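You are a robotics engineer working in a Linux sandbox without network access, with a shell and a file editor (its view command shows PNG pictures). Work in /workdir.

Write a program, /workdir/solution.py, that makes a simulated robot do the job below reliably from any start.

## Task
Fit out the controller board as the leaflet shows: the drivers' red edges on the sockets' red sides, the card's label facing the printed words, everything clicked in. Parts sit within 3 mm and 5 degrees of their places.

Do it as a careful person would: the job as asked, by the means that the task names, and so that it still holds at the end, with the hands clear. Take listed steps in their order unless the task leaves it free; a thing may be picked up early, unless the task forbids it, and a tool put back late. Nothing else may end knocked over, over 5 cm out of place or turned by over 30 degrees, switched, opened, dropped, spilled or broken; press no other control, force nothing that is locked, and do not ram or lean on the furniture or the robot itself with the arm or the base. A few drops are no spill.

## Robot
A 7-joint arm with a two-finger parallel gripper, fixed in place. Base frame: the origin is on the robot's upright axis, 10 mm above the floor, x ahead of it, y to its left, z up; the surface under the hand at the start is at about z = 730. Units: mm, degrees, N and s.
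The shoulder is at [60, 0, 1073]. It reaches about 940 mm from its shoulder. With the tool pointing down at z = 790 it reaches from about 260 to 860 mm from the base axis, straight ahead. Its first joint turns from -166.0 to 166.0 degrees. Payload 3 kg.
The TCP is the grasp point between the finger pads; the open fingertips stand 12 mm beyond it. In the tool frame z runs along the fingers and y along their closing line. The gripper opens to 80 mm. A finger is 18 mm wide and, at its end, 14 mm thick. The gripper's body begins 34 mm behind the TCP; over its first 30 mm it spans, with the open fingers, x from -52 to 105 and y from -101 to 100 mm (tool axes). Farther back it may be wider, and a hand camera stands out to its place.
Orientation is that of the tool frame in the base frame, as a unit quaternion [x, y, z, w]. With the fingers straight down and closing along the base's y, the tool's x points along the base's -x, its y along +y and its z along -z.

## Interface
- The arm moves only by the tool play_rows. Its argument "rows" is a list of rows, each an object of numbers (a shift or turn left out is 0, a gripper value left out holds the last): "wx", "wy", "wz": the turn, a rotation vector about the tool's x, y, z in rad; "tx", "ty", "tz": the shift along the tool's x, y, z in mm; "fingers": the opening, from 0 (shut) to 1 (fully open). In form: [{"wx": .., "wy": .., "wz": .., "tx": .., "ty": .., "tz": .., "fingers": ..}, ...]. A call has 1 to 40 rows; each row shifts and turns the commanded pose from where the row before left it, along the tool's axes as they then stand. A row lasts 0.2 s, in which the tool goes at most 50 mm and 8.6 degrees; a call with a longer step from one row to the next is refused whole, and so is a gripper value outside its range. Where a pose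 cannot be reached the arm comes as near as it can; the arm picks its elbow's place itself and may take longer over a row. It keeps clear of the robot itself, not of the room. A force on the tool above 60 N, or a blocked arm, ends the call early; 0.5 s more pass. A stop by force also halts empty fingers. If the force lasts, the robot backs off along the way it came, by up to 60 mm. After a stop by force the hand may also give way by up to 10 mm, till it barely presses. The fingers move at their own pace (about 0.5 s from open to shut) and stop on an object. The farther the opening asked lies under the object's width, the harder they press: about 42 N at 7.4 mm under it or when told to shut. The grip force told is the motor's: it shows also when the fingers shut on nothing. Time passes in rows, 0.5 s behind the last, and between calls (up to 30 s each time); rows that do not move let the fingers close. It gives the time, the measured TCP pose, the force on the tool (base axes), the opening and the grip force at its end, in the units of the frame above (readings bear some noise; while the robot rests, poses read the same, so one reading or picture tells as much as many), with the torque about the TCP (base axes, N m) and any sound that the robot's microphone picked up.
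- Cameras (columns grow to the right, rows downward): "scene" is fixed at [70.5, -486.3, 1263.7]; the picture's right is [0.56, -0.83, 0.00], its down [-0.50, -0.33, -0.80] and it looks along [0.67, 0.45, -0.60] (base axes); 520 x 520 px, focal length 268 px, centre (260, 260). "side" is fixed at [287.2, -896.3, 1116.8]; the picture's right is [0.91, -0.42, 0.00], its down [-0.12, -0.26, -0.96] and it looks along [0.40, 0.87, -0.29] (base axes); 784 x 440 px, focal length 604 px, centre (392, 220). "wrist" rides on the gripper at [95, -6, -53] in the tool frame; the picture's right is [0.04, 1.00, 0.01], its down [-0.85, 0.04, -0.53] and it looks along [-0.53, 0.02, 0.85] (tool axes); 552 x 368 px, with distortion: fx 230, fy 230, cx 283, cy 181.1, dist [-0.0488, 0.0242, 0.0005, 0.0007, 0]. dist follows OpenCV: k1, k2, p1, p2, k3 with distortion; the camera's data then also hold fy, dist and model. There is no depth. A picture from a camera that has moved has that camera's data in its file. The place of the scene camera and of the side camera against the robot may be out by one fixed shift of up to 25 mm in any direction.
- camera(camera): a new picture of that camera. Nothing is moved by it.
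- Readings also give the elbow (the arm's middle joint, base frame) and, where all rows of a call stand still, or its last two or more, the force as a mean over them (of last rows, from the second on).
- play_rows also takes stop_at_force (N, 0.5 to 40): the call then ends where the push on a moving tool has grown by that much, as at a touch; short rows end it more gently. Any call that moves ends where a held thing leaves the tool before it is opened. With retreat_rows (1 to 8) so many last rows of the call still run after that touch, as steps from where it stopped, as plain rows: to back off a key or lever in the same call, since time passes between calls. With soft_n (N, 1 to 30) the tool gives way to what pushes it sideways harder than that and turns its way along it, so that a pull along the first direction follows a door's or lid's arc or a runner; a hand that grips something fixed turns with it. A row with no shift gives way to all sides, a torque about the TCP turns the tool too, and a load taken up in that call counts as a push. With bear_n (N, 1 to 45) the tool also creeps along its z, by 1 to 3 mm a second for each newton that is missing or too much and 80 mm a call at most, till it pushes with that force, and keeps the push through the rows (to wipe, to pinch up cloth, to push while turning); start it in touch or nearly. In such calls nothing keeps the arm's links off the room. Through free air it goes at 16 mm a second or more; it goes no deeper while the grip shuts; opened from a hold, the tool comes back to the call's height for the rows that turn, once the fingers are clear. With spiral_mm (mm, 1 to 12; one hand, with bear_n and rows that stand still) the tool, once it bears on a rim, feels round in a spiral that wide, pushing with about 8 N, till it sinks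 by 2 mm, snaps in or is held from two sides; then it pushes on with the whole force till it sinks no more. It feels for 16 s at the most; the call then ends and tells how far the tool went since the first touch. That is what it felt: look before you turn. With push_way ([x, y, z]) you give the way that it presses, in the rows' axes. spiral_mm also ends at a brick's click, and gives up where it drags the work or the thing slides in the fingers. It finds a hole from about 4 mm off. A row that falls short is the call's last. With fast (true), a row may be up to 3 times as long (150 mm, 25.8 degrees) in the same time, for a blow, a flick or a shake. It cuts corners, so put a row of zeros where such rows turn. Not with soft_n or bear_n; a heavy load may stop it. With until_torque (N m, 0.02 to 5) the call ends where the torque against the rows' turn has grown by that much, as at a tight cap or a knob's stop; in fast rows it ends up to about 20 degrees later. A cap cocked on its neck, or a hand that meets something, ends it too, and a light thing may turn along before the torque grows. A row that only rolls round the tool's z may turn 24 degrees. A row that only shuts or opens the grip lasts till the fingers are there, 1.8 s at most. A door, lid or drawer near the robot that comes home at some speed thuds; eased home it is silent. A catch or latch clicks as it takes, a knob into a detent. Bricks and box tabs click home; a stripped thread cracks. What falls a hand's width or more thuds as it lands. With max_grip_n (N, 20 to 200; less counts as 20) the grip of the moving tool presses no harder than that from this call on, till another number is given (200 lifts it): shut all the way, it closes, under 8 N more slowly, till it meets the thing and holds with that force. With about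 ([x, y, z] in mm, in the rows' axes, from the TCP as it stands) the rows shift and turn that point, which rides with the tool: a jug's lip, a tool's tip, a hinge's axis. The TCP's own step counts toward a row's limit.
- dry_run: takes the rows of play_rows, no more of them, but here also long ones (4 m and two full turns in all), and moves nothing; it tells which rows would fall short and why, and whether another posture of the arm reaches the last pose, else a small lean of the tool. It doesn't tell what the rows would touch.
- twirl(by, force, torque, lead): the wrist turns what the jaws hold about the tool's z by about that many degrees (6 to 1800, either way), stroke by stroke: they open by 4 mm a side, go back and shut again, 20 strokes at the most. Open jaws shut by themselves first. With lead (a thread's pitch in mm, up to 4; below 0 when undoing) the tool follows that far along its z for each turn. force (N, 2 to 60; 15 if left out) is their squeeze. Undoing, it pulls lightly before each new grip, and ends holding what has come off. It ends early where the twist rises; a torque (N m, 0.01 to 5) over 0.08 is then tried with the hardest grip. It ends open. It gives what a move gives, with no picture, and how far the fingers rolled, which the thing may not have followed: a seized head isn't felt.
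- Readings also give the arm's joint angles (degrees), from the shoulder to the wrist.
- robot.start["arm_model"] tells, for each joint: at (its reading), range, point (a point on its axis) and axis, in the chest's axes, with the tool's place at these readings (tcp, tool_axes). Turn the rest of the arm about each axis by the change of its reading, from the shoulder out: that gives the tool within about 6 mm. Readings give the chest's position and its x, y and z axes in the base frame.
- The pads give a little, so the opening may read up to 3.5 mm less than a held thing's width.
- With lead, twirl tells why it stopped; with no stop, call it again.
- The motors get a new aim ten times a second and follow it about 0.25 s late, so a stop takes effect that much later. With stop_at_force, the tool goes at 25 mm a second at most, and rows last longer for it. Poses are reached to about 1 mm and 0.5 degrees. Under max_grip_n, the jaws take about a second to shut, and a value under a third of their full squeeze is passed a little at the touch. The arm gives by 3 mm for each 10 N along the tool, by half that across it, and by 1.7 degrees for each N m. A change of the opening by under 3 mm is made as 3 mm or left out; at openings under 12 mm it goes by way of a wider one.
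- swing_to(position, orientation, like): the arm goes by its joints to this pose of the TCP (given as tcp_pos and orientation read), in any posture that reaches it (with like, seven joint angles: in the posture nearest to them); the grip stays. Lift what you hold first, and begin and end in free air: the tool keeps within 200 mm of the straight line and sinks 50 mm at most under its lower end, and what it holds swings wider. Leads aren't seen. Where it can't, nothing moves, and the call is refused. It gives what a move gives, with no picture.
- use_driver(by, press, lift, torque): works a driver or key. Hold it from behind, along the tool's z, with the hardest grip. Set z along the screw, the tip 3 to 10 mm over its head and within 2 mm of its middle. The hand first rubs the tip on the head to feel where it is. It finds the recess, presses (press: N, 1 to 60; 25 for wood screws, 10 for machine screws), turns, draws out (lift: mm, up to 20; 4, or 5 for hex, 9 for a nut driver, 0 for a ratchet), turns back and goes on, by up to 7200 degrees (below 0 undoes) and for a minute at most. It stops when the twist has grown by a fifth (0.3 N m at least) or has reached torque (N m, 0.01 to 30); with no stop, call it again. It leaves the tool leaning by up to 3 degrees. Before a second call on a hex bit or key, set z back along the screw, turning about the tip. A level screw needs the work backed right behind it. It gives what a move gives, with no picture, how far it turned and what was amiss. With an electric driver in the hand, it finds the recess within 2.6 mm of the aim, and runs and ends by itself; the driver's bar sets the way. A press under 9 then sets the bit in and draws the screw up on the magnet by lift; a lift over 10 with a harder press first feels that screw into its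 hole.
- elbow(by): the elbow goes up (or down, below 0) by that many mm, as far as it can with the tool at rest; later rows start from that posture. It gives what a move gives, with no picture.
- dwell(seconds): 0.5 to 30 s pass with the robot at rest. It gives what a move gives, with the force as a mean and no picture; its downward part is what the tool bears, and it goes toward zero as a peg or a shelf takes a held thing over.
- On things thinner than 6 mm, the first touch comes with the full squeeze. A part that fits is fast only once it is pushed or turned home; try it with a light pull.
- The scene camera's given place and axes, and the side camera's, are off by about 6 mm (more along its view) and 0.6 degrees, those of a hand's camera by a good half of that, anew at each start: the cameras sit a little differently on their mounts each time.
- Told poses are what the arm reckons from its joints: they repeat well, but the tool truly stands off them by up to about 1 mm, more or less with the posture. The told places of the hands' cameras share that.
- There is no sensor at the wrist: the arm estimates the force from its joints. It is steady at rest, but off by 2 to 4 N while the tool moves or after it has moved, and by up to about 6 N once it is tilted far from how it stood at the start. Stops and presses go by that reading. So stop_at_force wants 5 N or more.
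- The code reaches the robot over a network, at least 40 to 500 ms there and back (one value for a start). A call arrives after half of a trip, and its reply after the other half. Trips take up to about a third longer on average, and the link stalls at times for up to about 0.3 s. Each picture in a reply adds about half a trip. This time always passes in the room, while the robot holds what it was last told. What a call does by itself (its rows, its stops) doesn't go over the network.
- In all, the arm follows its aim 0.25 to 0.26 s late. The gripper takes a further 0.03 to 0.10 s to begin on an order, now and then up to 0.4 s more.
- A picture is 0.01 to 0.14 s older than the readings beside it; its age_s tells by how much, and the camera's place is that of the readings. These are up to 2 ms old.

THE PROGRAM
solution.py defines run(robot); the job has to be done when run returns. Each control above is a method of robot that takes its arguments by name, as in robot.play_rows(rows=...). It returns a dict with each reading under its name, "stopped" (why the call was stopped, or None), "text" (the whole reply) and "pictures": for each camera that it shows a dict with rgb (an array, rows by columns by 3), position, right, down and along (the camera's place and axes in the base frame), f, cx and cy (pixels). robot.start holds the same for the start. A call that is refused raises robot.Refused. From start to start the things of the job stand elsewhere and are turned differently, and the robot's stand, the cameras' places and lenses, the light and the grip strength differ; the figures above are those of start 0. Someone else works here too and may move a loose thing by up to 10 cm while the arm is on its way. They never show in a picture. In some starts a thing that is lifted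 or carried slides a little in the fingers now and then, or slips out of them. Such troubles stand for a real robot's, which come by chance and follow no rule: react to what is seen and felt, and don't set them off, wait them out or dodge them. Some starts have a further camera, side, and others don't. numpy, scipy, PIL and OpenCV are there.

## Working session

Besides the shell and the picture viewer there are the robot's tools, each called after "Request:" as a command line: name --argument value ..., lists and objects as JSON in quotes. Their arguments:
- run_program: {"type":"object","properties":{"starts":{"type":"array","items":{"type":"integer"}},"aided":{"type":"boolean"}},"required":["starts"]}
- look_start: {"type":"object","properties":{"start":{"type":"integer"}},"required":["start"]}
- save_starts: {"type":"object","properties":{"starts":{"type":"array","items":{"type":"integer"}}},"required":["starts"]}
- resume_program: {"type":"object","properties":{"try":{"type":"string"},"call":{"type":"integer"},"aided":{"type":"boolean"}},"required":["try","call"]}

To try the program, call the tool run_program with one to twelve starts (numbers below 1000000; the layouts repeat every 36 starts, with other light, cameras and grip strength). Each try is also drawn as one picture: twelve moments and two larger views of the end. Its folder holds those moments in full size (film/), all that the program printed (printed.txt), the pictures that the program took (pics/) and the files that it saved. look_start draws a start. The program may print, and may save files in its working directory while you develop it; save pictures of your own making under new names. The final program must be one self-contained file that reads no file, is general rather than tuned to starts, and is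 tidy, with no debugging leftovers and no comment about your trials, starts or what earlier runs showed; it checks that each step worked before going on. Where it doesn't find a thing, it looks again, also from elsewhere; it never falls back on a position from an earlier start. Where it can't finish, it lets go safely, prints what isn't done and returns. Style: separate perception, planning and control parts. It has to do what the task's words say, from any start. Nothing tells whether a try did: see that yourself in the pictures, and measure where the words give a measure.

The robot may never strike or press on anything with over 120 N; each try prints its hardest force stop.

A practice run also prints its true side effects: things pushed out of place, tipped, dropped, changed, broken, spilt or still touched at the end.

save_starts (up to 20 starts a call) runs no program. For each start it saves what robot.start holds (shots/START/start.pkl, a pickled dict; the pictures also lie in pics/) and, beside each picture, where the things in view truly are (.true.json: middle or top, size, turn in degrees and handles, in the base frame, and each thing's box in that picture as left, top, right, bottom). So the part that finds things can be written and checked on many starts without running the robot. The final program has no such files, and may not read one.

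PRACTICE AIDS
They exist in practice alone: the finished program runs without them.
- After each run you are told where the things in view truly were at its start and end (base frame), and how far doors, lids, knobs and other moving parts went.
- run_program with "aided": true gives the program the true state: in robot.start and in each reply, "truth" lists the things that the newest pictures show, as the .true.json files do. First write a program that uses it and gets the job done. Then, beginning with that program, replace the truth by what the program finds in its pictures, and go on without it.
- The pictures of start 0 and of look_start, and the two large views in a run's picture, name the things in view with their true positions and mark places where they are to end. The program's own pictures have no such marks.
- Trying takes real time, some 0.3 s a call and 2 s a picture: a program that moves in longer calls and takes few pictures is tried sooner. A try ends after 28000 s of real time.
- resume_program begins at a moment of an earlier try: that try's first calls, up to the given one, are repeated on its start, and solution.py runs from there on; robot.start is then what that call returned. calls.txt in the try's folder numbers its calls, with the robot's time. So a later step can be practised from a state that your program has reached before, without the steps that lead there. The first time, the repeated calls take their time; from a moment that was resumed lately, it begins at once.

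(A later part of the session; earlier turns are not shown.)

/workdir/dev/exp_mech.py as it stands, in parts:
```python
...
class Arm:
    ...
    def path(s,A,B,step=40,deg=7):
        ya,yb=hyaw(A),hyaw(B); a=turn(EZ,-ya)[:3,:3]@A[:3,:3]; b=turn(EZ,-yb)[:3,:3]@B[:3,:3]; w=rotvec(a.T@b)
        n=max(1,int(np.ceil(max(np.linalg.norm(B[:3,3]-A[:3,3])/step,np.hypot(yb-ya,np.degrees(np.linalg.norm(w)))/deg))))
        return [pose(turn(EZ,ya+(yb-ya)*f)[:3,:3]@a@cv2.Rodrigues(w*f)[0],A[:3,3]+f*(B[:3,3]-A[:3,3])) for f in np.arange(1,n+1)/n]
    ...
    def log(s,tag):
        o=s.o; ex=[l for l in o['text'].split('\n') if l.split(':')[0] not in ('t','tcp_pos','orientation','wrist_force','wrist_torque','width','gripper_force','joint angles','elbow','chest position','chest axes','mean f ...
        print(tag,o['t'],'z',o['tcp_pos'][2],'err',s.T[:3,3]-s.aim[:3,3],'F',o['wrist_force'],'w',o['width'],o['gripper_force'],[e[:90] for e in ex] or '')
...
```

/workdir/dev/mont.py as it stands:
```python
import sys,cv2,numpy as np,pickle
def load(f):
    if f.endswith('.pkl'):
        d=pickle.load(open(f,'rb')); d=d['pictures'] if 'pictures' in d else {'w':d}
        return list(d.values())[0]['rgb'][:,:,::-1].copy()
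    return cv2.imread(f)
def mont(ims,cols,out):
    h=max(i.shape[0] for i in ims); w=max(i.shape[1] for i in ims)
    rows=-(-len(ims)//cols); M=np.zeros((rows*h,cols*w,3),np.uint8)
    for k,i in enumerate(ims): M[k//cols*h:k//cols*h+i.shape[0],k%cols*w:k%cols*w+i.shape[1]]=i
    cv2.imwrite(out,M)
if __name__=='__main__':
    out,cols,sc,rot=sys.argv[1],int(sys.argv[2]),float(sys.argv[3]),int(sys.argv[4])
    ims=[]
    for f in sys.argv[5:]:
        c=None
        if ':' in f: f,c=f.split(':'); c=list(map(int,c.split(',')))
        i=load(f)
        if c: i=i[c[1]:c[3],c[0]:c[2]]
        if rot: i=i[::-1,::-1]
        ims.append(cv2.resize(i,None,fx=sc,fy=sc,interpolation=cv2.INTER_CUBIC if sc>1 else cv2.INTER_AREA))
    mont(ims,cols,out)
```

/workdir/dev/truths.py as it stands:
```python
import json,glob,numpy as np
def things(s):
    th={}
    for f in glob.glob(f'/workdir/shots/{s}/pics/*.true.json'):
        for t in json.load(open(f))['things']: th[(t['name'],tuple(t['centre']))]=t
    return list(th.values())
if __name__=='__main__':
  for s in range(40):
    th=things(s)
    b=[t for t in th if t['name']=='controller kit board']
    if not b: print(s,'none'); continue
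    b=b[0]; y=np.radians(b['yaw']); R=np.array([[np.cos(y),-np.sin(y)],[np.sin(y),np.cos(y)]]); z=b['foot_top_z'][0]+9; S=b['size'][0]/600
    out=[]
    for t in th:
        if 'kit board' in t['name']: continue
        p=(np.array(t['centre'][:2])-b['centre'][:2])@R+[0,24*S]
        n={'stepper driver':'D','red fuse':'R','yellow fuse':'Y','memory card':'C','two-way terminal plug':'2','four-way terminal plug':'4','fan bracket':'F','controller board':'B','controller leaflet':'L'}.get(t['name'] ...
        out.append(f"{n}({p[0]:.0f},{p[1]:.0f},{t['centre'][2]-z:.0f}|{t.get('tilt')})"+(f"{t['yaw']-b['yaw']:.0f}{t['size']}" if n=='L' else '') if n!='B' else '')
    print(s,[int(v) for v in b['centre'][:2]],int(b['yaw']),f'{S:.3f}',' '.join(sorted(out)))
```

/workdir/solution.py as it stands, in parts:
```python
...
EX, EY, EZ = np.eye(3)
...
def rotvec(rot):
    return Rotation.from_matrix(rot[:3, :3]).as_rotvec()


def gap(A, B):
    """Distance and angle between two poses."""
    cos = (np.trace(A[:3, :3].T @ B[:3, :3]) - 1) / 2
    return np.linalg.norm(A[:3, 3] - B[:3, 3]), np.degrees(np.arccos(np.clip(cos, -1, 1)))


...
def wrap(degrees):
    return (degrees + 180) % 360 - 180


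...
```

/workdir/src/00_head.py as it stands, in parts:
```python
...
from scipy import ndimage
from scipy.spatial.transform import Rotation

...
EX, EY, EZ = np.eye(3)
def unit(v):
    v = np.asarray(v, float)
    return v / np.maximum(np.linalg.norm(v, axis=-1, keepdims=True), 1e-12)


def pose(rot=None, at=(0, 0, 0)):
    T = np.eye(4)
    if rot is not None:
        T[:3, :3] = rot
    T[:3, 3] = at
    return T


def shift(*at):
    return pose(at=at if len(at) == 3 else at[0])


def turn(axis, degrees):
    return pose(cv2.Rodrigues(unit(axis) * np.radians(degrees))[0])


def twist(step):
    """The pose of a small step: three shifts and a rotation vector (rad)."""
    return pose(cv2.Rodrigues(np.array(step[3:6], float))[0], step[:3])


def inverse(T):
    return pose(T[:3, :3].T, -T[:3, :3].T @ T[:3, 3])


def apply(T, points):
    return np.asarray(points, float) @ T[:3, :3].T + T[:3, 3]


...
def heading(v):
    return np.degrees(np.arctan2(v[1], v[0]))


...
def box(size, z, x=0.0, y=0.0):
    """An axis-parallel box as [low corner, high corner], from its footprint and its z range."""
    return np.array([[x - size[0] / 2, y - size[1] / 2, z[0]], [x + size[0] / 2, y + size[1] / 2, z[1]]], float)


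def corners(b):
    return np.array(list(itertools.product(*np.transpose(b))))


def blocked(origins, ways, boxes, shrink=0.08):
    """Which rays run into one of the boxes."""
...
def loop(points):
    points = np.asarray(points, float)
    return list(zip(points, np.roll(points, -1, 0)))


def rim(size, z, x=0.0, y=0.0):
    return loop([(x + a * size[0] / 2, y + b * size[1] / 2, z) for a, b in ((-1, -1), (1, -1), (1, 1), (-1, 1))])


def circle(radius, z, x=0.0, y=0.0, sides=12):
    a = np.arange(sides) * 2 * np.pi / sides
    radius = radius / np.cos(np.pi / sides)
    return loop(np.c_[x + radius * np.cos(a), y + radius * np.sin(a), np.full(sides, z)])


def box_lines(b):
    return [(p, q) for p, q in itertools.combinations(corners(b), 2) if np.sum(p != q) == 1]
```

View /tmp/a.png

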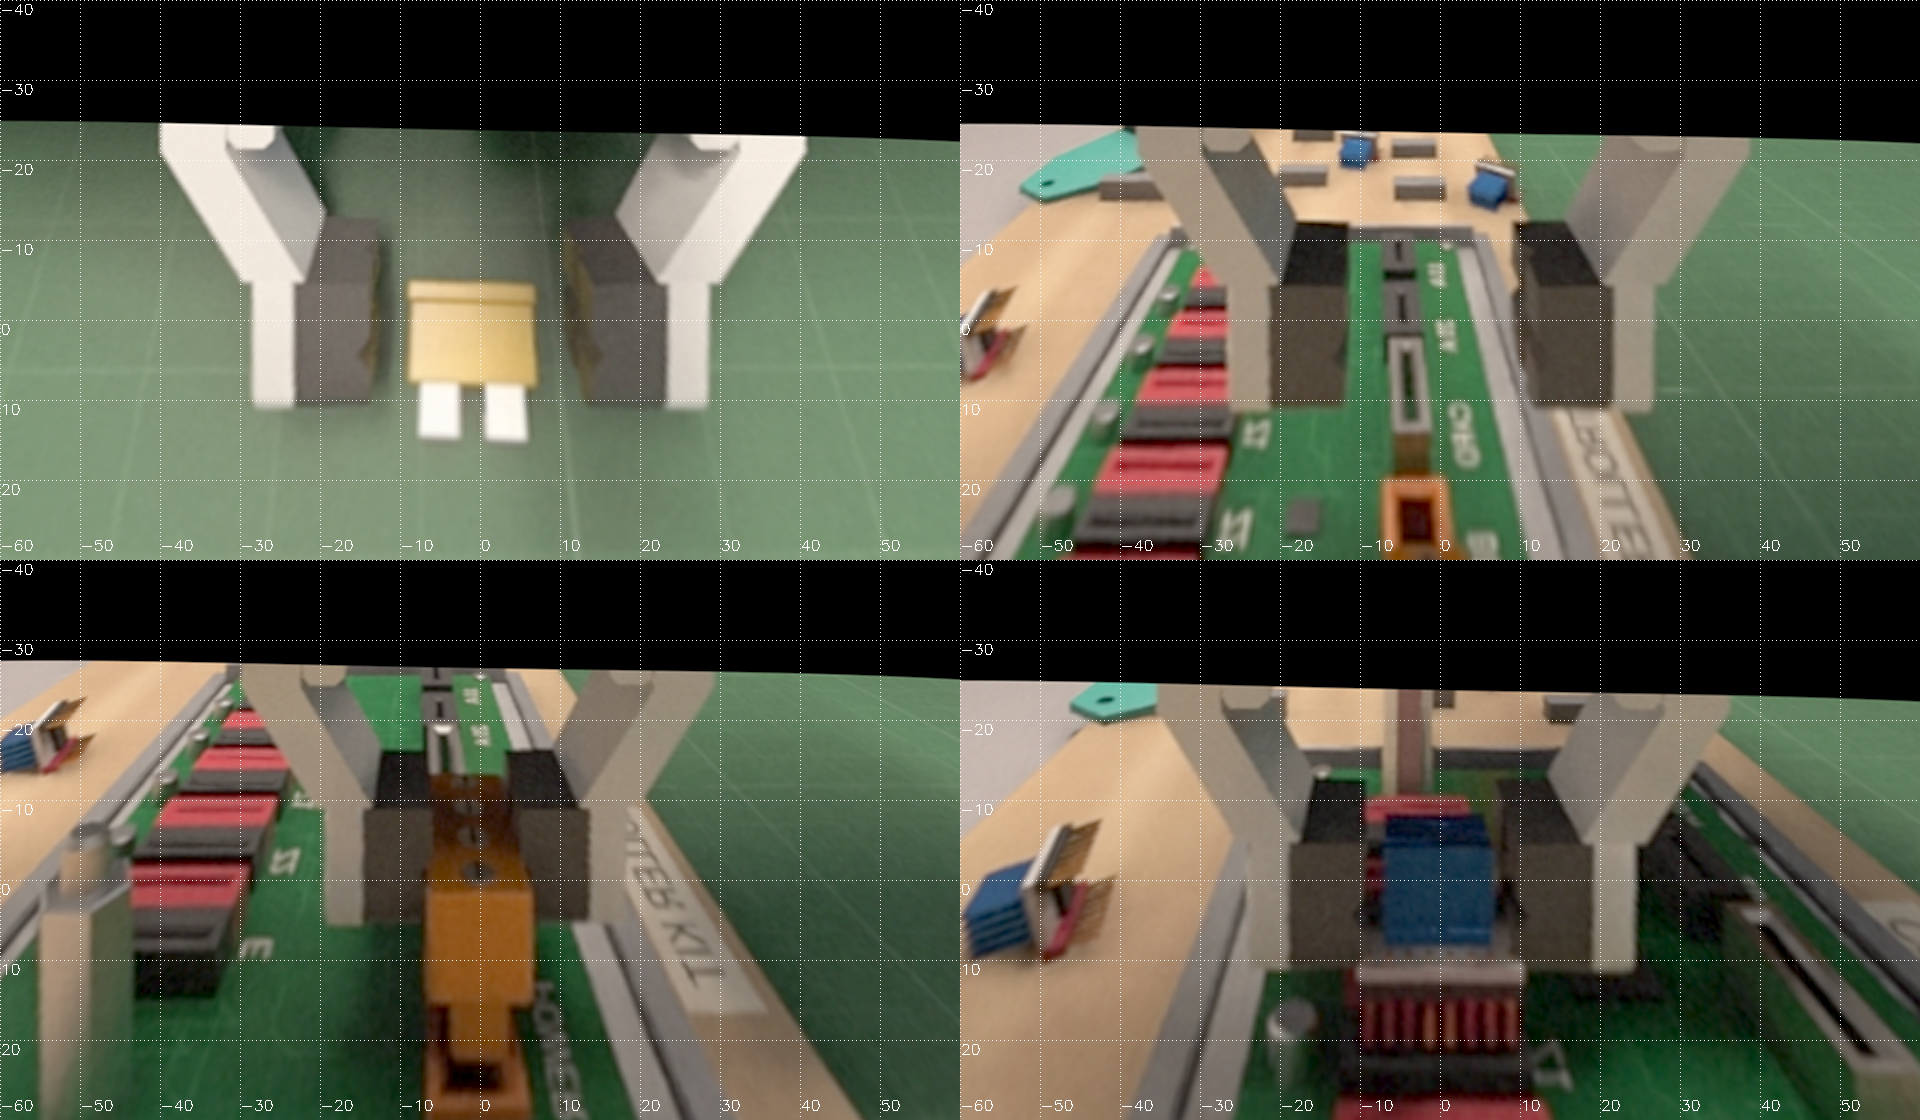

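```bash
cd /workdir && cat > src/10_drawings.py <<'E'


# ======================================================================================
# The kit's drawings, at nominal size; the true scale is measured.
# Kit frame: origin on the wood under the controller's middle, y away from the printed words.
# Part frames: z up and axes as the kit's when the part is seated.
# ======================================================================================

COLOURS = {
    "wood": (205, 163, 115), "table": (150, 150, 150), "mat": (55, 105, 72), "pcb": (22, 85, 42),
    "grey": (95, 95, 100), "black": (35, 35, 37), "steel": (170, 170, 170), "white": (215, 215, 210),
    "red": (185, 38, 42), "orange": (225, 110, 30), "yellow": (215, 170, 35), "gold": (190, 150, 65),
    "blue": (25, 85, 175), "navy": (25, 42, 100), "teal": (35, 150, 145),
}

DRIVER_SOCKETS = [(x, 24) for x in (-48, -24, 0, 24, 48)]
FUSE_STANDS = [(150, -41, 7.9), (205, -41, 7.9)]
CARD_STAND = (262, -41, 0)


def draw_kit():
    """Blocks (material, box) and further lines of the wooden board with its holders."""
    blocks = [("wood", box((598, 219), (-9, 0), 0, 24))]
    blocks += [("grey", box((214, 130), (0, 4.9)))]
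    blocks += [("grey", box((9.5, 23.8), (0, 7.7), x, y))
               for x, y in ((-250, -41), (-200, -41), (-150, -41), (-225, 14), (-165, 14))]
    blocks += [("grey", box((7.9, 39.8), (0, 9.7), x, 84)) for x in (-250, -150)]
    holders = [((24, 10), (16.8, 2.2), z, x, y) for x, y, z in FUSE_STANDS]
    holders += [((32, 10), (26.2, 3.1), 9.8, *CARD_STAND[:2]),
                ((21.3, 14.3), (16.5, 9.5), 4.8, 160, 17), ((36.3, 14.3), (31.5, 9.5), 4.8, 230, 17)]
    blocks += [("grey", box(size, (0, z), x, y)) for size, _, z, x, y in holders]
    return blocks, [line for _, slot, z, x, y in holders for line in rim(slot, z, x, y)]


def draw_controller():
    blocks = [("pcb", box((179.8, 99.8), (4.9, 9.4))),
              ("black", box((13.8, 13.8), (9.4, 11), -18, -6)), ("black", box((7.6, 7.6), (9.4, 11), 22, -6))]
    lines = []
    for x, y in DRIVER_SOCKETS:
        for side, material in ((-1, "red"), (1, "black")):
            blocks.append((material, box((9.9, 24.2), (9.4, 18), x + side * 4.95, y)))
            lines += rim((2.7, 20.6), 18, x + side * 6.35, y)
        blocks.append((None, box((6, 6), (9.4, 18), x, 43)))
    for material, size, slot, z, x in (("black", (24, 11), (16.1, 2.2), 18.4, -68),
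                                       ("black", (24, 11), (16.1, 2.2), 18.4, -36),
                                       ("steel", (30.2, 8.3), (26.1, 4.2), 22.5, 0),
                                       ("orange", (19.2, 12.3), (14.2, 7.3), 18.4, 32),
                                       ("orange", (34.2, 12.3), (29.2, 7.3), 18.4, 66)):
        blocks.append((material, box(size, (9.4, z), x, -28)))
        lines += rim(slot, z, x, -28)
    for side in (-1, 1):
        blocks += [(None, box((11, 11), (9.4, 39.5), side * 74, 24)), (None, box((5, 5), (39.5, 47), side * 74, 24)),
                   (None, box((2, 116), (4.9, 14), side * 99))]
    return blocks, lines


def draw_driver():
    blocks = [("white", box((15.2, 20.3), (0, 1.6))), ("blue", box((9, 14), (1.6, 14.5))),
              ("red", box((2, 20.3), (1.6, 1.7), -6.6))]
    for x, material in ((-6.35, "red"), (6.35, "black")):
        blocks += [(material, box((2.5, 20.3), (-2.5, 0), x)), ("gold", box((0.7, 18.4), (-8.5, -2.5), x))]
    return blocks, []


def draw_fuse(colour):
    blocks = [(colour, box((17.8, 4.2), (0, 10.3))), (colour, box((19, 5), (10.3, 12.3)))]
    return blocks + [("steel", box((5.2, 0.8), (-6.4, 0), x)) for x in (-4.6, 4.6)], []


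def draw_card():
    return [("navy", box((24, 2.1), (0, 32))), ("white", box((20, 0.1), (13.6, 30), 0, -1.1))], []


def draw_plug(ways):
    blocks = [("orange", box((7.5 * ways, 12.6), (0, 13.8))), ("orange", box((7.5 * ways - 1, 6.9), (-8, 0)))]
    for x in 7.5 * (np.arange(ways) - (ways - 1) / 2):
        blocks += [("black", box((4.4, 0.1), (2.9, 7.9), x, -6.35)), ("steel", box((4, 4), (13.8, 13.9), x))]
    return blocks, []


def draw_fan():
    blocks = [("black", box((40, 40), (0, 10))), ("steel", box((14, 14), (10, 10.1))), ("teal", box((112, 44), (-4, 0)))]
    blocks += [("teal", box((6.5, 41 - 6 * i), (-4, 0), side * (59.25 + 6.5 * i))) for side in (-1, 1) for i in range(4)]
    half = np.array([(82, -10), (82, 10), (56, 22), (-56, 22)])
    lines = [line for z in (-4, 0) for line in loop([(x, y, z) for x, y in (*half, *-half)])]
    return blocks, lines + box_lines(blocks[0][1]) + circle(3, 0, -74) + circle(3, 0, 74) + circle(7.8, 10.1, sides=24)


def face_grid(b, step, with_rims):
    """Points, normals and areas on the six faces of a box."""
    counts = np.maximum(np.ceil((b[1] - b[0]) / step), 1).astype(int)
    cell = (b[1] - b[0]) / counts
    ticks = [b[0, k] + cell[k] * (np.arange(n + 1) if with_rims else np.arange(n) + 0.5) for k, n in enumerate(counts)]
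    for k, side in itertools.product(range(3), range(2)):
        points = np.stack(np.meshgrid(*[[b[side, k]] if j == k else ticks[j] for j in range(3)]), -1).reshape(-1, 3)
        yield points, np.eye(3)[k] * (2 * side - 1), cell.prod() / cell[k]


class Shape:
    """A drawing at its true scale, as boxes, as points on its edges and as points on its skin."""

    def __init__(self, drawing, scale, edge_step=1.0, block_edges=True):
        blocks, lines = drawing
        self.materials = [material for material, _ in blocks]
        self.boxes = np.array([b for _, b in blocks]) * scale
        self.corners = np.vstack([corners(b) for b in self.boxes])
        self.middle = (self.corners.min(0) + self.corners.max(0)) / 2
        self.radius = np.linalg.norm(self.corners - self.middle, axis=1).max()
        if block_edges:
            lines = lines + [line for material, b in blocks if material not in (None, "gold") for line in box_lines(b)]
        edges = []
        for a, b in lines:
            length = np.linalg.norm(b - a)
            count = max(1, int((length - 1.5) / edge_step)) if length > 0.9 else 0
            edges += [(*scale * (a + (b - a) * (i + 1) / (count + 1)), *unit(b - a)) for i in range(count)]
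        edges = np.unique(np.round(edges, 3), axis=0)
        self.edge_points, self.edge_ways = edges[:, :3], edges[:, 3:]

    def cloud(self, step, boxes=slice(None)):
        return np.vstack([points for b in self.boxes[boxes] for points, _, _ in face_grid(b, step, True)])
E
cat > src/20_views.py <<'E'


# ======================================================================================
# Perception: pictures, edge fits and the kit
# ======================================================================================

def finger_boxes(opening):
    """The two fingers in the tool frame."""
    steps = (((-4, 12), 0, 14.5), ((-10, -4), 6, 20), ((-16, -10), 9, 24), ((-34, -16), 10, 27))
    return np.array([box((18, far - near), z, 0, side * (opening + near + far) / 2)
                     for side in (-1, 1) for z, near, far in steps])


class View:
    """One picture with its camera; tool and opening are given for the wrist camera."""

    def __init__(self, picture, tool=None, opening=0.0, mount=np.eye(4)):
        self.rgb = cv2.GaussianBlur(np.asarray(picture["rgb"], np.float32), (0, 0), 0.6)
        self.size = np.array(self.rgb.shape[1::-1])
        axes = np.transpose([picture[name] for name in ("right", "down", "along")])
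        self.told = pose(Rotation.from_matrix(axes).as_matrix(), picture["position"])
        self.focal = np.array([picture["f"], picture.get("fy", picture["f"])])
        self.centre = np.array([picture["cx"], picture["cy"]])
        self.dist = [float(k) for k in picture.get("dist", np.zeros(5))]
        self.tool, self.opening = tool, opening
        self.set_mount(mount)

    def set_mount(self, mount):
        self.pose = self.told @ mount
        self.eye = self.pose[:3, 3]
        self.clear = np.ones(self.rgb.shape[:2], bool)
        if self.tool is not None:
            self.clear = ~self.cover(self.tool, finger_boxes(self.opening), 0.8)
        self.clear[[0, 1, -2, -1]] = self.clear[:, [0, 1, -2, -1]] = False

    def lens(self, q):
        """Pixels of points given in the camera's frame."""
        k1, k2, p1, p2, k3 = self.dist
        depth = np.maximum(q[..., 2], 1.0)
        x, y = q[..., 0] / depth, q[..., 1] / depth
        x, y = np.clip(x, -8, 8), np.clip(y, -8, 8)
        r = np.minimum(x * x + y * y, 3.5)
        bulge = 1 + r * (k1 + r * (k2 + r * k3))
        return np.stack([x * bulge + 2 * p1 * x * y + p2 * (r + 2 * x * x),
                         y * bulge + 2 * p2 * x * y + p1 * (r + 2 * y * y)], -1) * self.focal + self.centre

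    def project(self, points):
        return self.lens(apply(inverse(self.pose), points))

    def pixel(self, uv):
        """Index (rows, columns) of the nearest pixels; points outside land on the picture's border."""
        uv = np.clip(np.rint(uv), 0, self.size - 1).astype(int)
        return uv[..., 1], uv[..., 0]

    def sees(self, points):
        return self.clear[self.pixel(self.project(points))]

    def cover(self, T, boxes, grow=0.0):
        """Mask of the pixels that the boxes cover."""
        mask = np.zeros(self.rgb.shape[:2], np.uint8)
        for b in boxes:
            q = apply(inverse(self.pose) @ T, corners(b + [[-grow], [grow]]))
            if q[:, 2].min() > 5:
                cv2.fillConvexPoly(mask, cv2.convexHull(np.rint(self.lens(q) * 4).astype(np.int32)), 1, shift=2)
        return mask > 0

    def sample(self, uv, image=None, smooth=cv2.INTER_LINEAR):
        uv = uv.astype(np.float32)
        return cv2.remap(self.rgb if image is None else image, uv[..., 0], uv[..., 1], smooth,
                         borderMode=cv2.BORDER_REPLICATE)


class EdgeMatch:
    """Where the picture has an edge beside each visible edge point of a shape posed at T."""

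    def __init__(self, view, shape, T, reach, others=(), masked=True):
        self.view = view
        world = apply(T, shape.edge_points)
        uv = view.project(world)
        keep = np.flatnonzero(view.clear[view.pixel(uv)] | (not masked))
        for place, boxes in ((T, shape.boxes), *others):
            local, eye = (apply(np.linalg.inv(place), p) for p in (world[keep], view.eye))
            keep = keep[~blocked(local, eye - local, boxes)]
        self.points, uv = shape.edge_points[keep], uv[keep]
        along = unit(view.project(apply(T, self.points + 0.1 * shape.edge_ways[keep])) - uv)
        self.across = along[:, ::-1] * [1, -1]
        self.found, self.weight = uv, np.zeros(len(uv))
        if len(uv) > 2:
            offset, strength = self.search(uv, along, reach)
            self.found = uv + offset[:, None] * self.across
            self.weight = np.clip((strength - 1.5) / 8, 0, 1) * np.where(self.crowded(uv, along), 0.15, 1)

    def search(self, uv, along, reach):
        steps = np.arange(-reach - 1, reach + 1.01, 0.5)
        line = uv[:, None] + steps[:, None] * self.across[:, None]
        profile = np.mean([self.view.sample(line + side * along[:, None], smooth=cv2.INTER_CUBIC)
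                           for side in (-1, 0, 1)], 0)
        slope = np.linalg.norm(profile[:, 2:] - profile[:, :-2], axis=-1)
        a, b, c, steps = slope[:, :-2], slope[:, 1:-1], slope[:, 2:], steps[2:-2]
        peaks = np.where((b >= a) & (b > c), b * np.exp(-1.5 * (steps / reach) ** 2), 0)
        best = np.arange(len(uv)), peaks.argmax(1)
        a, b, c = a[best], b[best], c[best]
        fine = np.clip(0.25 * (a - c) / np.minimum(a - 2 * b + c, -1e-6), -0.5, 0.5)
        return steps[best[1]] + fine, np.where(peaks[best] > 0, b, 0)

    def crowded(self, uv, along):
        """Points with another, parallel edge too near to tell the two apart."""
        i, j = cKDTree(uv).query_pairs(3.2, output_type="ndarray").T
        apart = np.abs(((uv[i] - uv[j]) * self.across[i]).sum(1))
        near = (apart > 0.5) & (apart < 2.6) & (np.abs((along[i] * along[j]).sum(1)) > 0.95)
        return np.isin(np.arange(len(uv)), np.r_[i[near], j[near]])

    def error(self, in_camera):
        return ((self.view.lens(apply(in_camera, self.points)) - self.found) * self.across).sum(1)

    def share(self, T, within=0.8):
        """The share of the edge points that have an edge right at them."""
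        on_edge = (np.abs(self.error(inverse(self.view.pose) @ T)) < within) & (self.weight > 0.02)
        return on_edge.sum() / max(len(on_edge), 20)


def adjust(matches, placing, x, sigma, softness, rounds=1):
    """Robust least squares on edge matches. placing(x) gives each match's pose in its camera; x ~ 0 +- sigma."""
    def errors(values):
        return np.concatenate([match.error(T) for match, T in zip(matches, placing(values))])

    weight, prior = np.concatenate([match.weight for match in matches]), np.asarray(sigma, float) ** -2
    for _ in range(rounds):
        error, step = errors(x), np.zeros(len(x))
        slopes = np.transpose([(errors(x + 1e-5 * d) - error) / 1e-5 for d in np.eye(len(x))])
        for _ in range(6):
            w = weight / (1 + ((error + slopes @ step) / softness) ** 2)
            step = -np.linalg.solve(slopes.T @ (slopes * w[:, None]) + np.diag(prior), slopes.T @ (w * error) + prior * x)
        x = x + step
    return x


def fit_edges(views, shape, T, reaches, sigma, axes=np.eye(3), others=()):
    """Refine a pose on the pictures' edges; sigma is the doubt in mm and degrees along and about the given axes."""
    pivot = pose(axes, apply(T, shape.middle))
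    sigma = np.maximum(np.r_[sigma[:3], np.radians(sigma[3:])], 1e-5)
    x = np.zeros(6)

    def moved(values):
        return pivot @ twist(values) @ inverse(pivot) @ T

    for reach in reaches:
        matches = [EdgeMatch(view, shape, moved(x), reach, others) for view in views]
        x = adjust(matches, lambda values: [inverse(view.pose) @ moved(values) for view in views], x, sigma, 0.25 * reach)
    return moved(x), np.mean([match.share(moved(x)) for match in matches])


def hues(rgb):
    """Two hue channels and a weak brightness channel; a colour cast only adds a constant to them."""
    level = np.log(np.asarray(rgb, np.float32) + 8)
    return np.stack([level[..., 0] - level[..., 1], level[..., 1] - level[..., 2], 0.3 * level.mean(-1)], -1)


def floor_grid(half, cell):
    xs, ys = (cell * np.arange(-int(h / cell), int(h / cell) + 1) for h in half)
    return np.stack(np.broadcast_arrays(xs, ys[:, None], 0.0), -1)


def kit_from_above(half, cell):
    grid = floor_grid(half, cell)[..., :2]
    image = np.full(grid.shape[:2] + (3,), COLOURS["table"], np.float32)
    for material, b in [("mat", box((440, 200), (0, 0), -70, -180))] + draw_kit()[0] + draw_controller()[0]:
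        if material:
            image[((grid >= b[0, :2]) & (grid <= b[1, :2])).all(-1)] = COLOURS[material]
    return cv2.GaussianBlur(hues(image), (0, 0), 0.8)


def match_kit(view, guess, half, leeway, cell, yaws, scales):
    """Slide a drawing of the kit over the picture as seen from above. Gives likeness, pose and scale."""
    templates = [kit_from_above(half, cell / scale) for scale in scales]
    grid = floor_grid(np.add(half, leeway), cell)
    best = (-1.0, guess, 1.0)
    for yaw in yaws:
        frame = guess @ turn(EZ, yaw)
        uv = view.project(apply(frame, grid))
        image, seen = hues(view.sample(uv)), view.clear[view.pixel(uv)]
        if seen.sum() < 100:
            continue
        image[~seen] = np.median(image[seen], axis=0)
        image[::2, ::2] += 0.05
        for scale, template in zip(scales, templates):
            _, likeness, _, (u, v) = cv2.minMaxLoc(cv2.matchTemplate(image, template, cv2.TM_CCOEFF_NORMED))
            if likeness > best[0]:
                best = (likeness, frame @ shift(grid[v + template.shape[0] // 2, u + template.shape[1] // 2]), scale)
    return best


def spot_kit(view, around):
    """The kit's rough pose from one far picture, with its likeness."""
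    return match_kit(view, shift(around), (340, 160), 650, 6, np.arange(0, 360, 6), [0.97])[:2]


def spot_controller(view, guess, scale, leeway):
    """The controller's pose and apparent scale in one near picture, with the share of its edges found."""
    lift = shift(0, 0, 13)
    _, T, scale = match_kit(view, guess @ lift, (125, 78), leeway, 1.5, np.arange(-8, 9, 2) * leeway / 60,
                            scale * (1 + np.arange(-5, 6) * leeway / 2400))
    shape = Shape(draw_controller(), scale, 2.5)
    T, share = fit_edges([view], shape, T @ inverse(lift), (6, 4, 3, 2, 1.5), (8, 8, 15, 0.3, 0.3, 3))
    return share, T, scale


def meeting_point(origins, ways):
    flat = np.eye(3) - unit(ways)[:, :, None] * unit(ways)[:, None]
    return np.linalg.solve(flat.sum(0), np.einsum("nij,nj->i", flat, origins))


def calibrate(views, spots):
    """The controller's pose, the kit's scale and the wrist camera's true seat, from views all round."""
    nominal = Shape(draw_controller(), 1.0, 2.5)
    eyes = np.array([view.eye for view in views])
    start = pose(turn(EZ, heading(spots[0][1][:3, 0]))[:3, :3],
                 meeting_point(eyes, [T[:3, 3] for _, T, _ in spots] - eyes))

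    def scaled(T, scale):
        return T @ np.diag([scale, scale, scale, 1])

    def unpack(x):
        return start @ twist([*x[:3], 0, 0, x[3]]), 1 + x[4], twist(x[5:11])

    def placing(x):
        T, scale, mount = unpack(x)
        return [inverse(view.told @ mount @ twist(wobble)) @ scaled(T, scale)
                for view, wobble in zip(views, x[11:].reshape(-1, 6))]

    sigma = [30, 30, 30, 0.1, 0.2] + [3] * 3 + [0.007] * 3 + ([0.1] * 3 + [0.0004] * 3) * len(views)
    matches = [EdgeMatch(view, nominal, scaled(T, scale), 1.5) for view, (_, T, scale) in zip(views, spots)]
    x = adjust(matches, placing, np.zeros(len(sigma)), sigma, 30, rounds=2)
    for reach in (2, 1.5):
        matches = [EdgeMatch(view, nominal, view.pose @ T, reach) for view, T in zip(views, placing(x))]
        x = adjust(matches, placing, x, sigma, 0.25 * reach)
    return unpack(x)
E
sed -i 's/^from scipy.spatial.transform import Rotation/from scipy.spatial import ConvexHull, cKDTree\nfrom scipy.spatial.transform import Rotation/' src/00_head.py
cat > dev/lib.py <<'E'
import glob,sys,pickle,time,json
sys.path.insert(0,'/workdir/dev')
_src=''.join(open(f).read() for f in sorted(glob.glob('/workdir/src/*.py')))
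open('/tmp/all.py','w').write(_src)
exec(compile(_src,'/tmp/all.py','exec'))
np.set_printoptions(precision=2,suppress=True,linewidth=200)
from mont import mont
from truths import things
E
cat > dev/t1.py <<'E'
from lib import *
for s in range(40):
    d=pickle.load(open(f'../shots/{s}/start.pkl','rb')); t=time.time()
    out=[]
    for c in ('scene','side','wrist'):
        if c in d['pictures']:
            l,T=spot_kit(View(d['pictures'][c]),(600,0,745)); out.append(f'{c} {l:.2f} {T[:2,3].round()} {heading(T[:3,0]):.0f}')
    th={t['name']:t for t in things(s)}.get('controller board',{})
    print(s,*out,th.get('centre'),th.get('yaw'),f'{time.time()-t:.1f}')
E
cd dev && python t1.py
```

```text
0 scene 0.56 [ 637. -115.] -78 side 0.50 [ 603. -128.] -78 wrist 0.61 [ 624. -112.] -84 [620.0, -116.0, 763.0] -84.0 2.6
1 scene 0.57 [ 660. -276.] -90 side 0.45 [ 613. -294.] -84 wrist 0.51 [ 382. -157.] 102 None None 2.6
2 scene 0.68 [568. 376.] -42 side 0.49 [554. 397.] -36 wrist 0.57 [243. 263.] 108 [579.0, 374.0, 775.0] -40.0 2.6
3 scene 0.66 [ 637. -237.] -84 side 0.54 [ 341. -118.] 72 wrist 0.51 [ 649. -296.] -84 None None 2.7
4 scene 0.66 [520. 421.] -48 side 0.49 [493. 404.] -36 wrist 0.59 [525. 433.] -48 [519.0, 431.0, 774.0] -47.0 2.6
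5 scene 0.63 [ 552. -354.] -90 side 0.55 [ 552. -354.] -90 wrist 0.64 [ 576. -360.] -90 None None 2.7
6 scene 0.69 [483. 441.] -36 side 0.51 [470. 435.] -30 wrist 0.51 [481. 478.] -42 None None 2.7
7 scene 0.58 [581. 356.] -42 side 0.50 [564. 338.] -36 wrist 0.62 [593. 378.] -42 [587.0, 378.0, 765.0] -44.0 2.7
8 scene 0.63 [ 554. -212.] -96 side 0.57 [ 579. -203.] -96 wrist 0.47 [333. -74.] 84 None None 2.6
9 scene 0.59 [608. 266.] -84 side 0.48 [584. 248.] -78 wrist 0.46 [598. 307.] -84 [584.0, 278.0, 777.0] -85.0 2.7
10 scene 0.64 [597. -24.] -84 side 0.50 [ 401. -232.] -174 wrist 0.56 [589. -13.] -84 [583.0, -15.0, 767.0] -87.0 2.7
11 scene 0.64 [ 597. -205.] -84 side 0.56 [ 587. -219.] -84 wrist 0.52 [ 593. -218.] -84 None None 2.9
12 scene 0.56 [611. 272.] -42 side 0.53 [632. 286.] -42 wrist 0.56 [292. 235.] 102 [627.0, 299.0, 777.0] -46.0 2.9
13 scene 0.58 [ 599. -109.] -84 side 0.63 [ 587. -110.] -84 wrist 0.62 [ 602. -133.] -84 None None 2.8
14 scene 0.61 [684.  90.] -90 side 0.52 [347. 244.] 66 wrist 0.59 [672.  90.] -90 [660.0, 97.0, 774.0] -90.0 2.8
15 scene 0.65 [570. 378.] -36 side 0.54 [553. 405.] -36 wrist 0.55 [262. 263.] 108 [568.0, 374.0, 777.0] -40.0 2.8
16 scene 0.61 [ 612. -252.] -90 side 0.49 [ 345. -106.] 72 wrist 0.58 [ 600. -270.] -90 [591.0, -258.0, 770.0] -92.0 2.7
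17 scene 0.54 [ 646. -146.] -84 side 0.52 [ 612. -145.] -78 wrist 0.60 [ 628. -148.] -84 [622.0, -146.0, 772.0] -86.0 2.8
18 scene 0.69 [626. 307.] -42 side 0.48 [630. 312.] -42 wrist 0.54 [333. 189.] 102 None None 2.8
19 scene 0.63 [ 641. -159.] -84 side 0.48 [ 622. -149.] -84 wrist 0.55 [355. -58.] 102 None None 2.8
20 scene 0.60 [ 611. -162.] -84 side 0.49 [ 589. -180.] -78 wrist 0.61 [307. -79.] 96 None None 2.8
21 scene 0.62 [ 560. -376.] -96 side 0.49 [ 274. -193.] 54 wrist 0.57 [ 559. -394.] -96 [551.0, -391.0, 772.0] -97.0 2.8
22 scene 0.56 [ 612. -168.] -90 side 0.48 [ 606. -180.] -90 wrist 0.55 [278.  -1.] 66 None None 2.8
23 scene 0.66 [ 612. -240.] -90 side 0.52 [318. -93.] 60 wrist 0.56 [ 606. -234.] -90 None None 2.8
24 scene 0.69 [617. 332.] -42 side 0.63 [594. 352.] -42 wrist 0.56 [620. 354.] -42 [606.0, 352.0, 774.0] -42.0 2.7
25 scene 0.60 [596. 318.] -42 side 0.48 [555. 380.] -42 wrist 0.55 [608. 340.] -42 [589.0, 335.0, 779.0] -41.0 2.7
26 scene 0.54 [568. 279.] -42 side 0.50 [583. 332.] -48 wrist 0.56 [604. 327.] -48 [592.0, 318.0, 779.0] -46.0 2.7
27 scene 0.62 [ 588. -306.] -90 side 0.55 [ 578. -304.] -84 wrist 0.55 [ 599. -338.] -84 [586.0, -325.0, 774.0] -88.0 2.8
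28 scene 0.69 [620. 301.] -48 side 0.51 [593. 289.] -42 wrist 0.49 [614. 294.] -42 None None 2.7
29 scene 0.62 [ 558. -336.] -90 side 0.55 [ 564. -336.] -90 wrist 0.54 [ 323. -164.] 84 None None 2.8
30 scene 0.54 [681. 234.] -42 side 0.50 [663. 235.] -48 wrist 0.56 [692. 220.] -48 [681.0, 224.0, 769.0] -46.0 2.8
31 scene 0.58 [ 600. -115.] -84 side 0.55 [ 589. -122.] -84 wrist 0.56 [266. -18.] 72 [584.0, -134.0, 769.0] -83.0 2.7
32 scene 0.63 [569. 343.] -42 side 0.51 [254. 260.] 114 wrist 0.57 [563. 380.] -42 [555.0, 368.0, 767.0] -46.0 2.7
33 scene 0.63 [ 567. -263.] -84 side 0.59 [ 565. -245.] -84 wrist 0.60 [ 256. -109.] 66 [575.0, -266.0, 774.0] -87.0 2.7
34 scene 0.64 [ 582. -240.] -90 side 0.60 [ 576. -204.] -90 wrist 0.65 [ 576. -228.] -90 [565.0, -227.0, 777.0] -93.0 2.5
35 scene 0.63 [ 560. -267.] -96 side 0.59 [ 555. -261.] -96 wrist 0.62 [ 565. -280.] -96 [553.0, -280.0, 774.0] -96.0 2.6
36 scene 0.55 [ 617. -107.] -84 side 0.47 [ 632. -129.] -84 wrist 0.57 [ 624. -118.] -84 None None 2.5
37 scene 0.69 [670. 273.] -48 side 0.49 [655. 241.] -42 wrist 0.57 [667. 271.] -42 [657.0, 275.0, 768.0] -46.0 2.5
38 scene 0.66 [596. 352.] -36 side 0.50 [582. 384.] -36 wrist 0.54 [597. 373.] -36 None None 2.5
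39 scene 0.63 [ 634. -262.] -84 side 0.50 [ 607. -262.] -78 wrist 0.51 [ 634. -262.] -84 None None 2.6
```

```bash
cd /workdir && cat > src/40_arm_model.py <<'E'


# ======================================================================================
# Planning: the arm's reach and the hand's ways
# ======================================================================================

DOWN = pose(np.diag([-1.0, 1.0, -1.0]))


def hand(at, yaw, tilt=0.0):
    """The tool pointing down, turned by yaw; a tilt above 0 lowers its camera side."""
    return shift(at) @ turn(EZ, yaw) @ DOWN @ turn(EY, -tilt)


def raised(T, by):
    return shift(0, 0, by) @ T


def hand_yaw(T):
    """The tool's yaw, counted the way round that the last joint allows."""
    middle = heading(T[:3, 3]) + 45
    return middle + wrap(heading(T[:3, 1]) - 90 - middle)


def between(A, B, step=40.0, degrees=8.0):
    """Poses on the straight way from A to B, without A."""
    yaw_a, yaw_b = hand_yaw(A), hand_yaw(B)
    lean_a, lean_b = (turn(EZ, -yaw_a) @ A)[:3, :3], (turn(EZ, -yaw_b) @ B)[:3, :3]
    lean, way = rotvec(lean_a.T @ lean_b), B[:3, 3] - A[:3, 3]
    swing = np.linalg.norm(np.degrees(lean_a @ lean) + EZ * (yaw_b - yaw_a))
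    count = max(1, int(np.ceil(max(np.linalg.norm(way) / step, swing / degrees))))
    return [pose(turn(EZ, yaw_a + f * (yaw_b - yaw_a))[:3, :3] @ lean_a @ cv2.Rodrigues(f * lean)[0], A[:3, 3] + f * way)
            for f in np.arange(1, count + 1) / count]


class Kinematics:
    def __init__(self, start):
        model = start["arm_model"]
        chest = pose(np.transpose(start["chest axes"]), start["chest position"])
        self.rest, self.limits = np.array(model["at"], float), np.array(model["range"], float)
        self.points, self.axes = apply(chest, model["point"]), unit(model["axis"]) @ chest[:3, :3].T
        self.tool = chest @ pose(Rotation.from_matrix(np.transpose(model["tool_axes"])).as_matrix(), model["tcp"])

    def forward(self, joints):
        """The tool's pose, and a point on each joint's axis with that axis."""
        rot, at = np.eye(3), np.zeros(3)
        points, axes = [], []
        for point, axis, change in zip(self.points, self.axes, np.radians(joints - self.rest)):
            points.append(rot @ point + at)
            axes.append(rot @ axis)
            rot = rot @ cv2.Rodrigues(axis * change)[0]
            at = points[-1] - rot @ point
        return pose(rot, at) @ self.tool, np.array(points), np.array(axes)

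    def stretch(self, T):
        """The least distance of the wrist from the shoulder for a tool pose, as a share of the arm's length."""
        way = T[..., :3, 3] - 207 * T[..., :3, 2] - self.points[1]
        along = (way * T[..., :3, 2]).sum(-1)
        return np.hypot(along, np.sqrt(np.maximum((way ** 2).sum(-1) - along ** 2, 0)) - 88) / 719

    def posture(self, T):
        """Joint angles for a tool pose with the elbow up and room to the joints' limits, or None."""
        if self.stretch(T) > 0.985:
            return None
        way = heading(T[:3, 3] - 207 * T[:3, 2] - self.points[0])
        joints = np.array([way, 25, 0, 105, 0, 50, way - hand_yaw(T)])
        pull = np.array([0, 0, 3e-3, 0, 2e-4, 0, 0])
        for ease in (1,) * 9 + (0.1, 0.01, 0.0, 0.0):
            now, points, axes = self.forward(joints)
            error = np.r_[(T[:3, 3] - now[:3, 3]) / 300, cv2.Rodrigues(T[:3, :3] @ now[:3, :3].T)[0][:, 0]]
            slopes = np.c_[np.cross(axes, now[:3, 3] - points) / 300, axes].T
            step = np.linalg.solve(slopes.T @ slopes + np.diag(ease * (pull + 0.005) + 1e-5),
                                   slopes.T @ error - ease * pull * np.radians(joints))
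            joints = joints + np.degrees(step) * min(1, 0.6 / (np.abs(step).max() + 1e-9))
        off = gap(self.forward(joints)[0], T)
        inside = (joints > self.limits[:, 0] + 8).all() and (joints < self.limits[:, 1] - 8).all()
        return joints if inside and off[0] < 1 and off[1] < 0.5 else None
E
cat > src/60_arm.py <<'E'


# ======================================================================================
# Control: the arm
# ======================================================================================

class Trouble(Exception):
    """A step did not go as planned."""


class Arm:
    """Plays rows and keeps track of the pose that the arm is aiming at."""

    def __init__(self, robot):
        self.robot = robot
        self.mount = np.eye(4)
        self.note(robot.start)
        self.aim = self.tool

    def note(self, reply):
        self.tool = pose(Rotation.from_quat(reply["orientation"]).as_matrix(), reply["tcp_pos"])
        self.force, self.joints = np.array(reply["wrist_force"]), np.array(reply["joint angles"])
        self.width, self.stopped, self.text = reply["width"], reply.get("stopped"), reply.get("text", "")

    def heard(self, *sounds):
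        return any(sound in line for line in self.text.splitlines() if line.startswith("heard") for sound in sounds)

    def play(self, poses, opening=None, **options):
        """Go through the poses, a row each. Tells whether the arm got through them unstopped."""
        steps = [inverse(A) @ B for A, B in zip([self.aim, *poses], poses)]
        rows = [dict(zip(("tx", "ty", "tz", "wx", "wy", "wz"), map(float, (*D[:3, 3], *rotvec(D))))) for D in steps]
        if opening is not None:
            rows[0]["fingers"] = float(np.clip(opening / 80, 0, 1))
        for first in range(0, len(rows), 40):
            self.note(self.robot.play_rows(rows=rows[first:first + 40], **options))
            if self.stopped or "out of reach" in self.text:
                self.aim = self.tool
                return False
        self.aim = poses[-1]
        return True

    def through(self, *goals, step=40.0):
        poses = [self.aim]
        for goal in goals:
            poses += between(poses[-1], goal, step)
        return poses[1:]

    def move(self, *goals, step=40.0, opening=None):
        """Move through free air; the measured pose then corrects the belief about the aim."""
        if not self.play(self.through(*goals, step=step), opening):
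            raise Trouble(self.stopped or "a pose was out of reach")
        off = inverse(self.aim) @ self.tool
        distance, degrees = gap(self.aim, self.tool)
        self.aim = self.aim @ twist((0.5 if distance < 2 and degrees < 1 else 1) * np.r_[off[:3, 3], rotvec(off)])

    def grip(self, opening, **options):
        self.play([self.aim], opening, **options)

    def look(self):
        return View(self.robot.camera(camera="wrist")["pictures"]["wrist"], self.tool, self.width, self.mount)
E
cat > dev/collect.py <<'E'


import pickle,time
np.set_printoptions(precision=2,suppress=True,linewidth=200)
def run(robot):
    t0=time.time()
    arm=Arm(robot); kin=Kinematics(robot.start); data=[]
    first=View(robot.start['pictures']['wrist']); bracket=inverse(arm.tool)@first.told
    def eye_at(eye,yaw,tilt):
        T=hand((0,0,0),yaw,tilt); return shift(np.array(eye)-apply(T,bracket[:3,3]))@T
    def look(tag):
        o=robot.camera(camera='wrist'); p=o['pictures']['wrist']
        data.append(dict(tag=tag,picture=p,tool=arm.tool,width=arm.width,truth=o.get('truth'),joints=arm.joints))
        print(tag,arm.joints,kin.posture(arm.tool))
        return View(p,arm.tool,arm.width,arm.mount)
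    res={}
    try:
        _,K=spot_kit(View(robot.start['pictures']['scene']),(600,0,748))
        az=heading(K[:3,3]); front=heading(K[:3,1])
        arm.move(hand(apply(K,[60,-120,270]),front,10)); look('leaflet')
        arm.move(eye_at(apply(K,[0,-90,210]),front,-10)); views=[look('cal')]
        spots=[spot_controller(views[-1],K,0.965,70)]; K=spots[0][1]; K=shift(K[:3,3])@turn(EZ,heading(K[:3,0])); K[2,3]=752
        for yaw,tilt,back,h in ((-90,-5,60,150),(0,-25,10,175),(90,-30,0,175),(90,10,110,135),(180,0,70,140)):
            y=az+yaw; arm.move(eye_at(K[:3,3]+[-back*np.cos(np.radians(y)),-back*np.sin(np.radians(y)),h],y,tilt)); views.append(look('cal'))
            spots.append(spot_controller(views[-1],K,0.965,70))
        B,s,arm.mount=calibrate(views,spots); res=dict(B=B,s=s,mount=arm.mount)
        print([round(x[0],2) for x in spots],B[:3,3],heading(B[:3,0]),s,arm.mount[:3,3],np.degrees(rotvec(arm.mount)))
        for x,y in ((-230,90),(0,110),(230,90),(230,-60),(0,-110),(-230,-60)):
            e=apply(B,[x,y,235]); arm.move(eye_at(e,heading(e)+175,-22)); look('survey')
        assert 725<B[2,3]<770
        parts={}
        for d in data:
            for t in d['truth']:
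                if t['name'].split()[-1] in('driver','fuse','plug','card','bracket'): parts[tuple(t['centre'])]=t
        for c,t in sorted(parts.items(),key=lambda i:apply(inverse(B),i[0])[0]):
            c=np.array(c); l=apply(inverse(B),c)
            yaw=heading(c)+(175 if l[1]<40 else 100 if l[0]<0 else 130)
            if l[1]>105: continue
            T=hand([c[0],c[1],B[2,3]+(72 if l[0]>-260 else 85)],yaw); T2=T@shift(-70,0,0)
            if kin.posture(T) is None or kin.posture(T2) is None: continue
            arm.move(T2,opening=60); look('top '+t['name']); data[-1]['c']=c
            arm.move(T); look('side '+t['name']); data[-1]['c']=c
        P=hand(apply(B,[0,-230,0]),az+90); tz=B[2,3]-9*s
        arm.move(raised(arm.aim,20),raised(P,100),raised(P,-9*s+12+5),opening=20); f=arm.force[2]
        for d in (0,-1.5,-3,-4.5):
            arm.play(arm.through(raised(P,-9*s+12+d),step=1.5)); print('touch',d,arm.tool[2,3]-12-tz,arm.force[2]-f)
            if arm.force[2]-f>7: break
        res['touch']=arm.tool[2,3]-12; look('touch')
        arm.move(raised(P,100))
    finally:
        pickle.dump(dict(res,data=data,start=dict(robot.start)),open('data.pkl','wb'))
        print('real',time.time()-t0); print(' '*3000)
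E
cat src/*.py dev/collect.py > solution.py; df -h /workdir | tail -1
```

```text
/dev/vda        252G  1.8G   80G   3% /
```

Request:
run_program --starts '[0,2]' --aided true

```text
start 0: the program ran to its end; ended at 102 s after 76 calls; force stops 0; side effects: none; picture: runs/020_start0/film.png
truly, at the start (base frame, mm): stepper driver middle [590.0, 72.0, 747.0], turned -66.0 degrees; stepper driver middle [533.0, 21.0, 747.0], turned -44.0 degrees; stepper driver middle [541.0, 166.0, 747.0], turned -162.0 degrees; stepper driver middle [713.0, -66.0, 747.0], turned -6.0 degrees; stepper driver middle [715.0, -123.0, 747.0], turned -1.0 degrees; red fuse middle [697.0, -383.0, 742.0], turned -145.0 degrees; yellow fuse middle [576.0, -366.0, 742.0], turned 138.0 degrees; memory card middle [618.0, -364.0, 755.0], turned -97.0 degrees; two-way terminal plug middle [716.0, -242.0, 746.0], turned 22.0 degrees; four-way terminal plug middle [552.0, -268.0, 746.0], turned -116.0 degrees; fan bracket middle [689.0, 107.0, 753.0], turned 129.0 degrees; controller board middle [620.0, -116.0, 763.0], turned -84.0 degrees; controller kit board middle [644.0, -113.0, 740.0], turned -84.0 degrees
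truly, at the end (base frame, mm): stepper driver middle [590.0, 72.0, 747.0], turned -66.0 degrees; stepper driver middle [533.0, 21.0, 747.0], turned -44.0 degrees; stepper driver middle [541.0, 166.0, 747.0], turned -162.0 degrees; stepper driver middle [713.0, -66.0, 747.0], turned -6.0 degrees; stepper driver middle [715.0, -123.0, 747.0], turned -1.0 degrees; red fuse middle [697.0, -383.0, 742.0], turned -145.0 degrees; yellow fuse middle [576.0, -366.0, 742.0], turned 138.0 degrees; memory card middle [618.0, -364.0, 755.0], turned -97.0 degrees; two-way terminal plug middle [716.0, -242.0, 746.0], turned 22.0 degrees; four-way terminal plug middle [552.0, -268.0, 746.0], turned -116.0 degrees; fan bracket middle [689.0, 107.0, 753.0], turned 129.0 degrees; controller board middle [620.0, -116.0, 763.0], turned -84.0 degrees; controller kit board middle [644.0, -113.0, 740.0], turned -84.0 degrees

start 2: the program ran to its end; ended at 73 s after 60 calls; force stops 0; side effects: none; picture: runs/020_start2/film.png
truly, at the start (base frame, mm): stepper driver middle [363.0, 541.0, 760.0], turned -29.0 degrees; stepper driver middle [338.0, 482.0, 760.0], turned -162.0 degrees; stepper driver middle [389.0, 464.0, 760.0], turned 61.0 degrees; stepper driver middle [576.0, 561.0, 756.0], turned 14.0 degrees; stepper driver middle [607.0, 508.0, 760.0], turned -156.0 degrees; red fuse middle [838.0, 222.0, 747.0], turned -51.0 degrees; yellow fuse middle [776.0, 210.0, 755.0], turned -149.0 degrees; memory card middle [734.0, 200.0, 768.0], turned 157.0 degrees; two-way terminal plug middle [747.0, 351.0, 759.0], turned -128.0 degrees; four-way terminal plug middle [835.0, 289.0, 759.0], turned 144.0 degrees; fan bracket middle [486.0, 558.0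, 769.0], turned -40.0 degrees; yellow towel middle [252.0, 752.0, 769.0], its own corners [[195.0, 840.0, 753.0], [192.0, 711.0, 745.0], [328.0, 654.0, 747.0], [248.0, 821.0, 760.0]], 20% lying open; controller board middle [579.0, 374.0, 775.0], turned -40.0 degrees; controller kit board middle [594.0, 392.0, 754.0], turned -40.0 degrees
truly, at the end (base frame, mm): stepper driver middle [363.0, 541.0, 760.0], turned -29.0 degrees; stepper driver middle [338.0, 482.0, 760.0], turned -162.0 degrees; stepper driver middle [389.0, 464.0, 760.0], turned 61.0 degrees; stepper driver middle [576.0, 561.0, 756.0], turned 14.0 degrees; stepper driver middle [607.0, 508.0, 760.0], turned -156.0 degrees; red fuse middle [838.0, 222.0, 747.0], turned -51.0 degrees; yellow fuse middle [776.0, 210.0, 755.0], turned -149.0 degrees; memory card middle [734.0, 200.0, 768.0], turned 157.0 degrees; two-way terminal plug middle [747.0, 351.0, 759.0], turned -128.0 degrees; four-way terminal plug middle [835.0, 289.0, 759.0], turned 144.0 degrees; fan bracket middle [486.0, 558.0, 769.0], turned -40.0 degrees; controller board middle [579.0, 374.0, 775.0], turned -40.0 degrees; controller kit board middle [594.0, 392.0, 754.0], turned -40.0 degrees
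```

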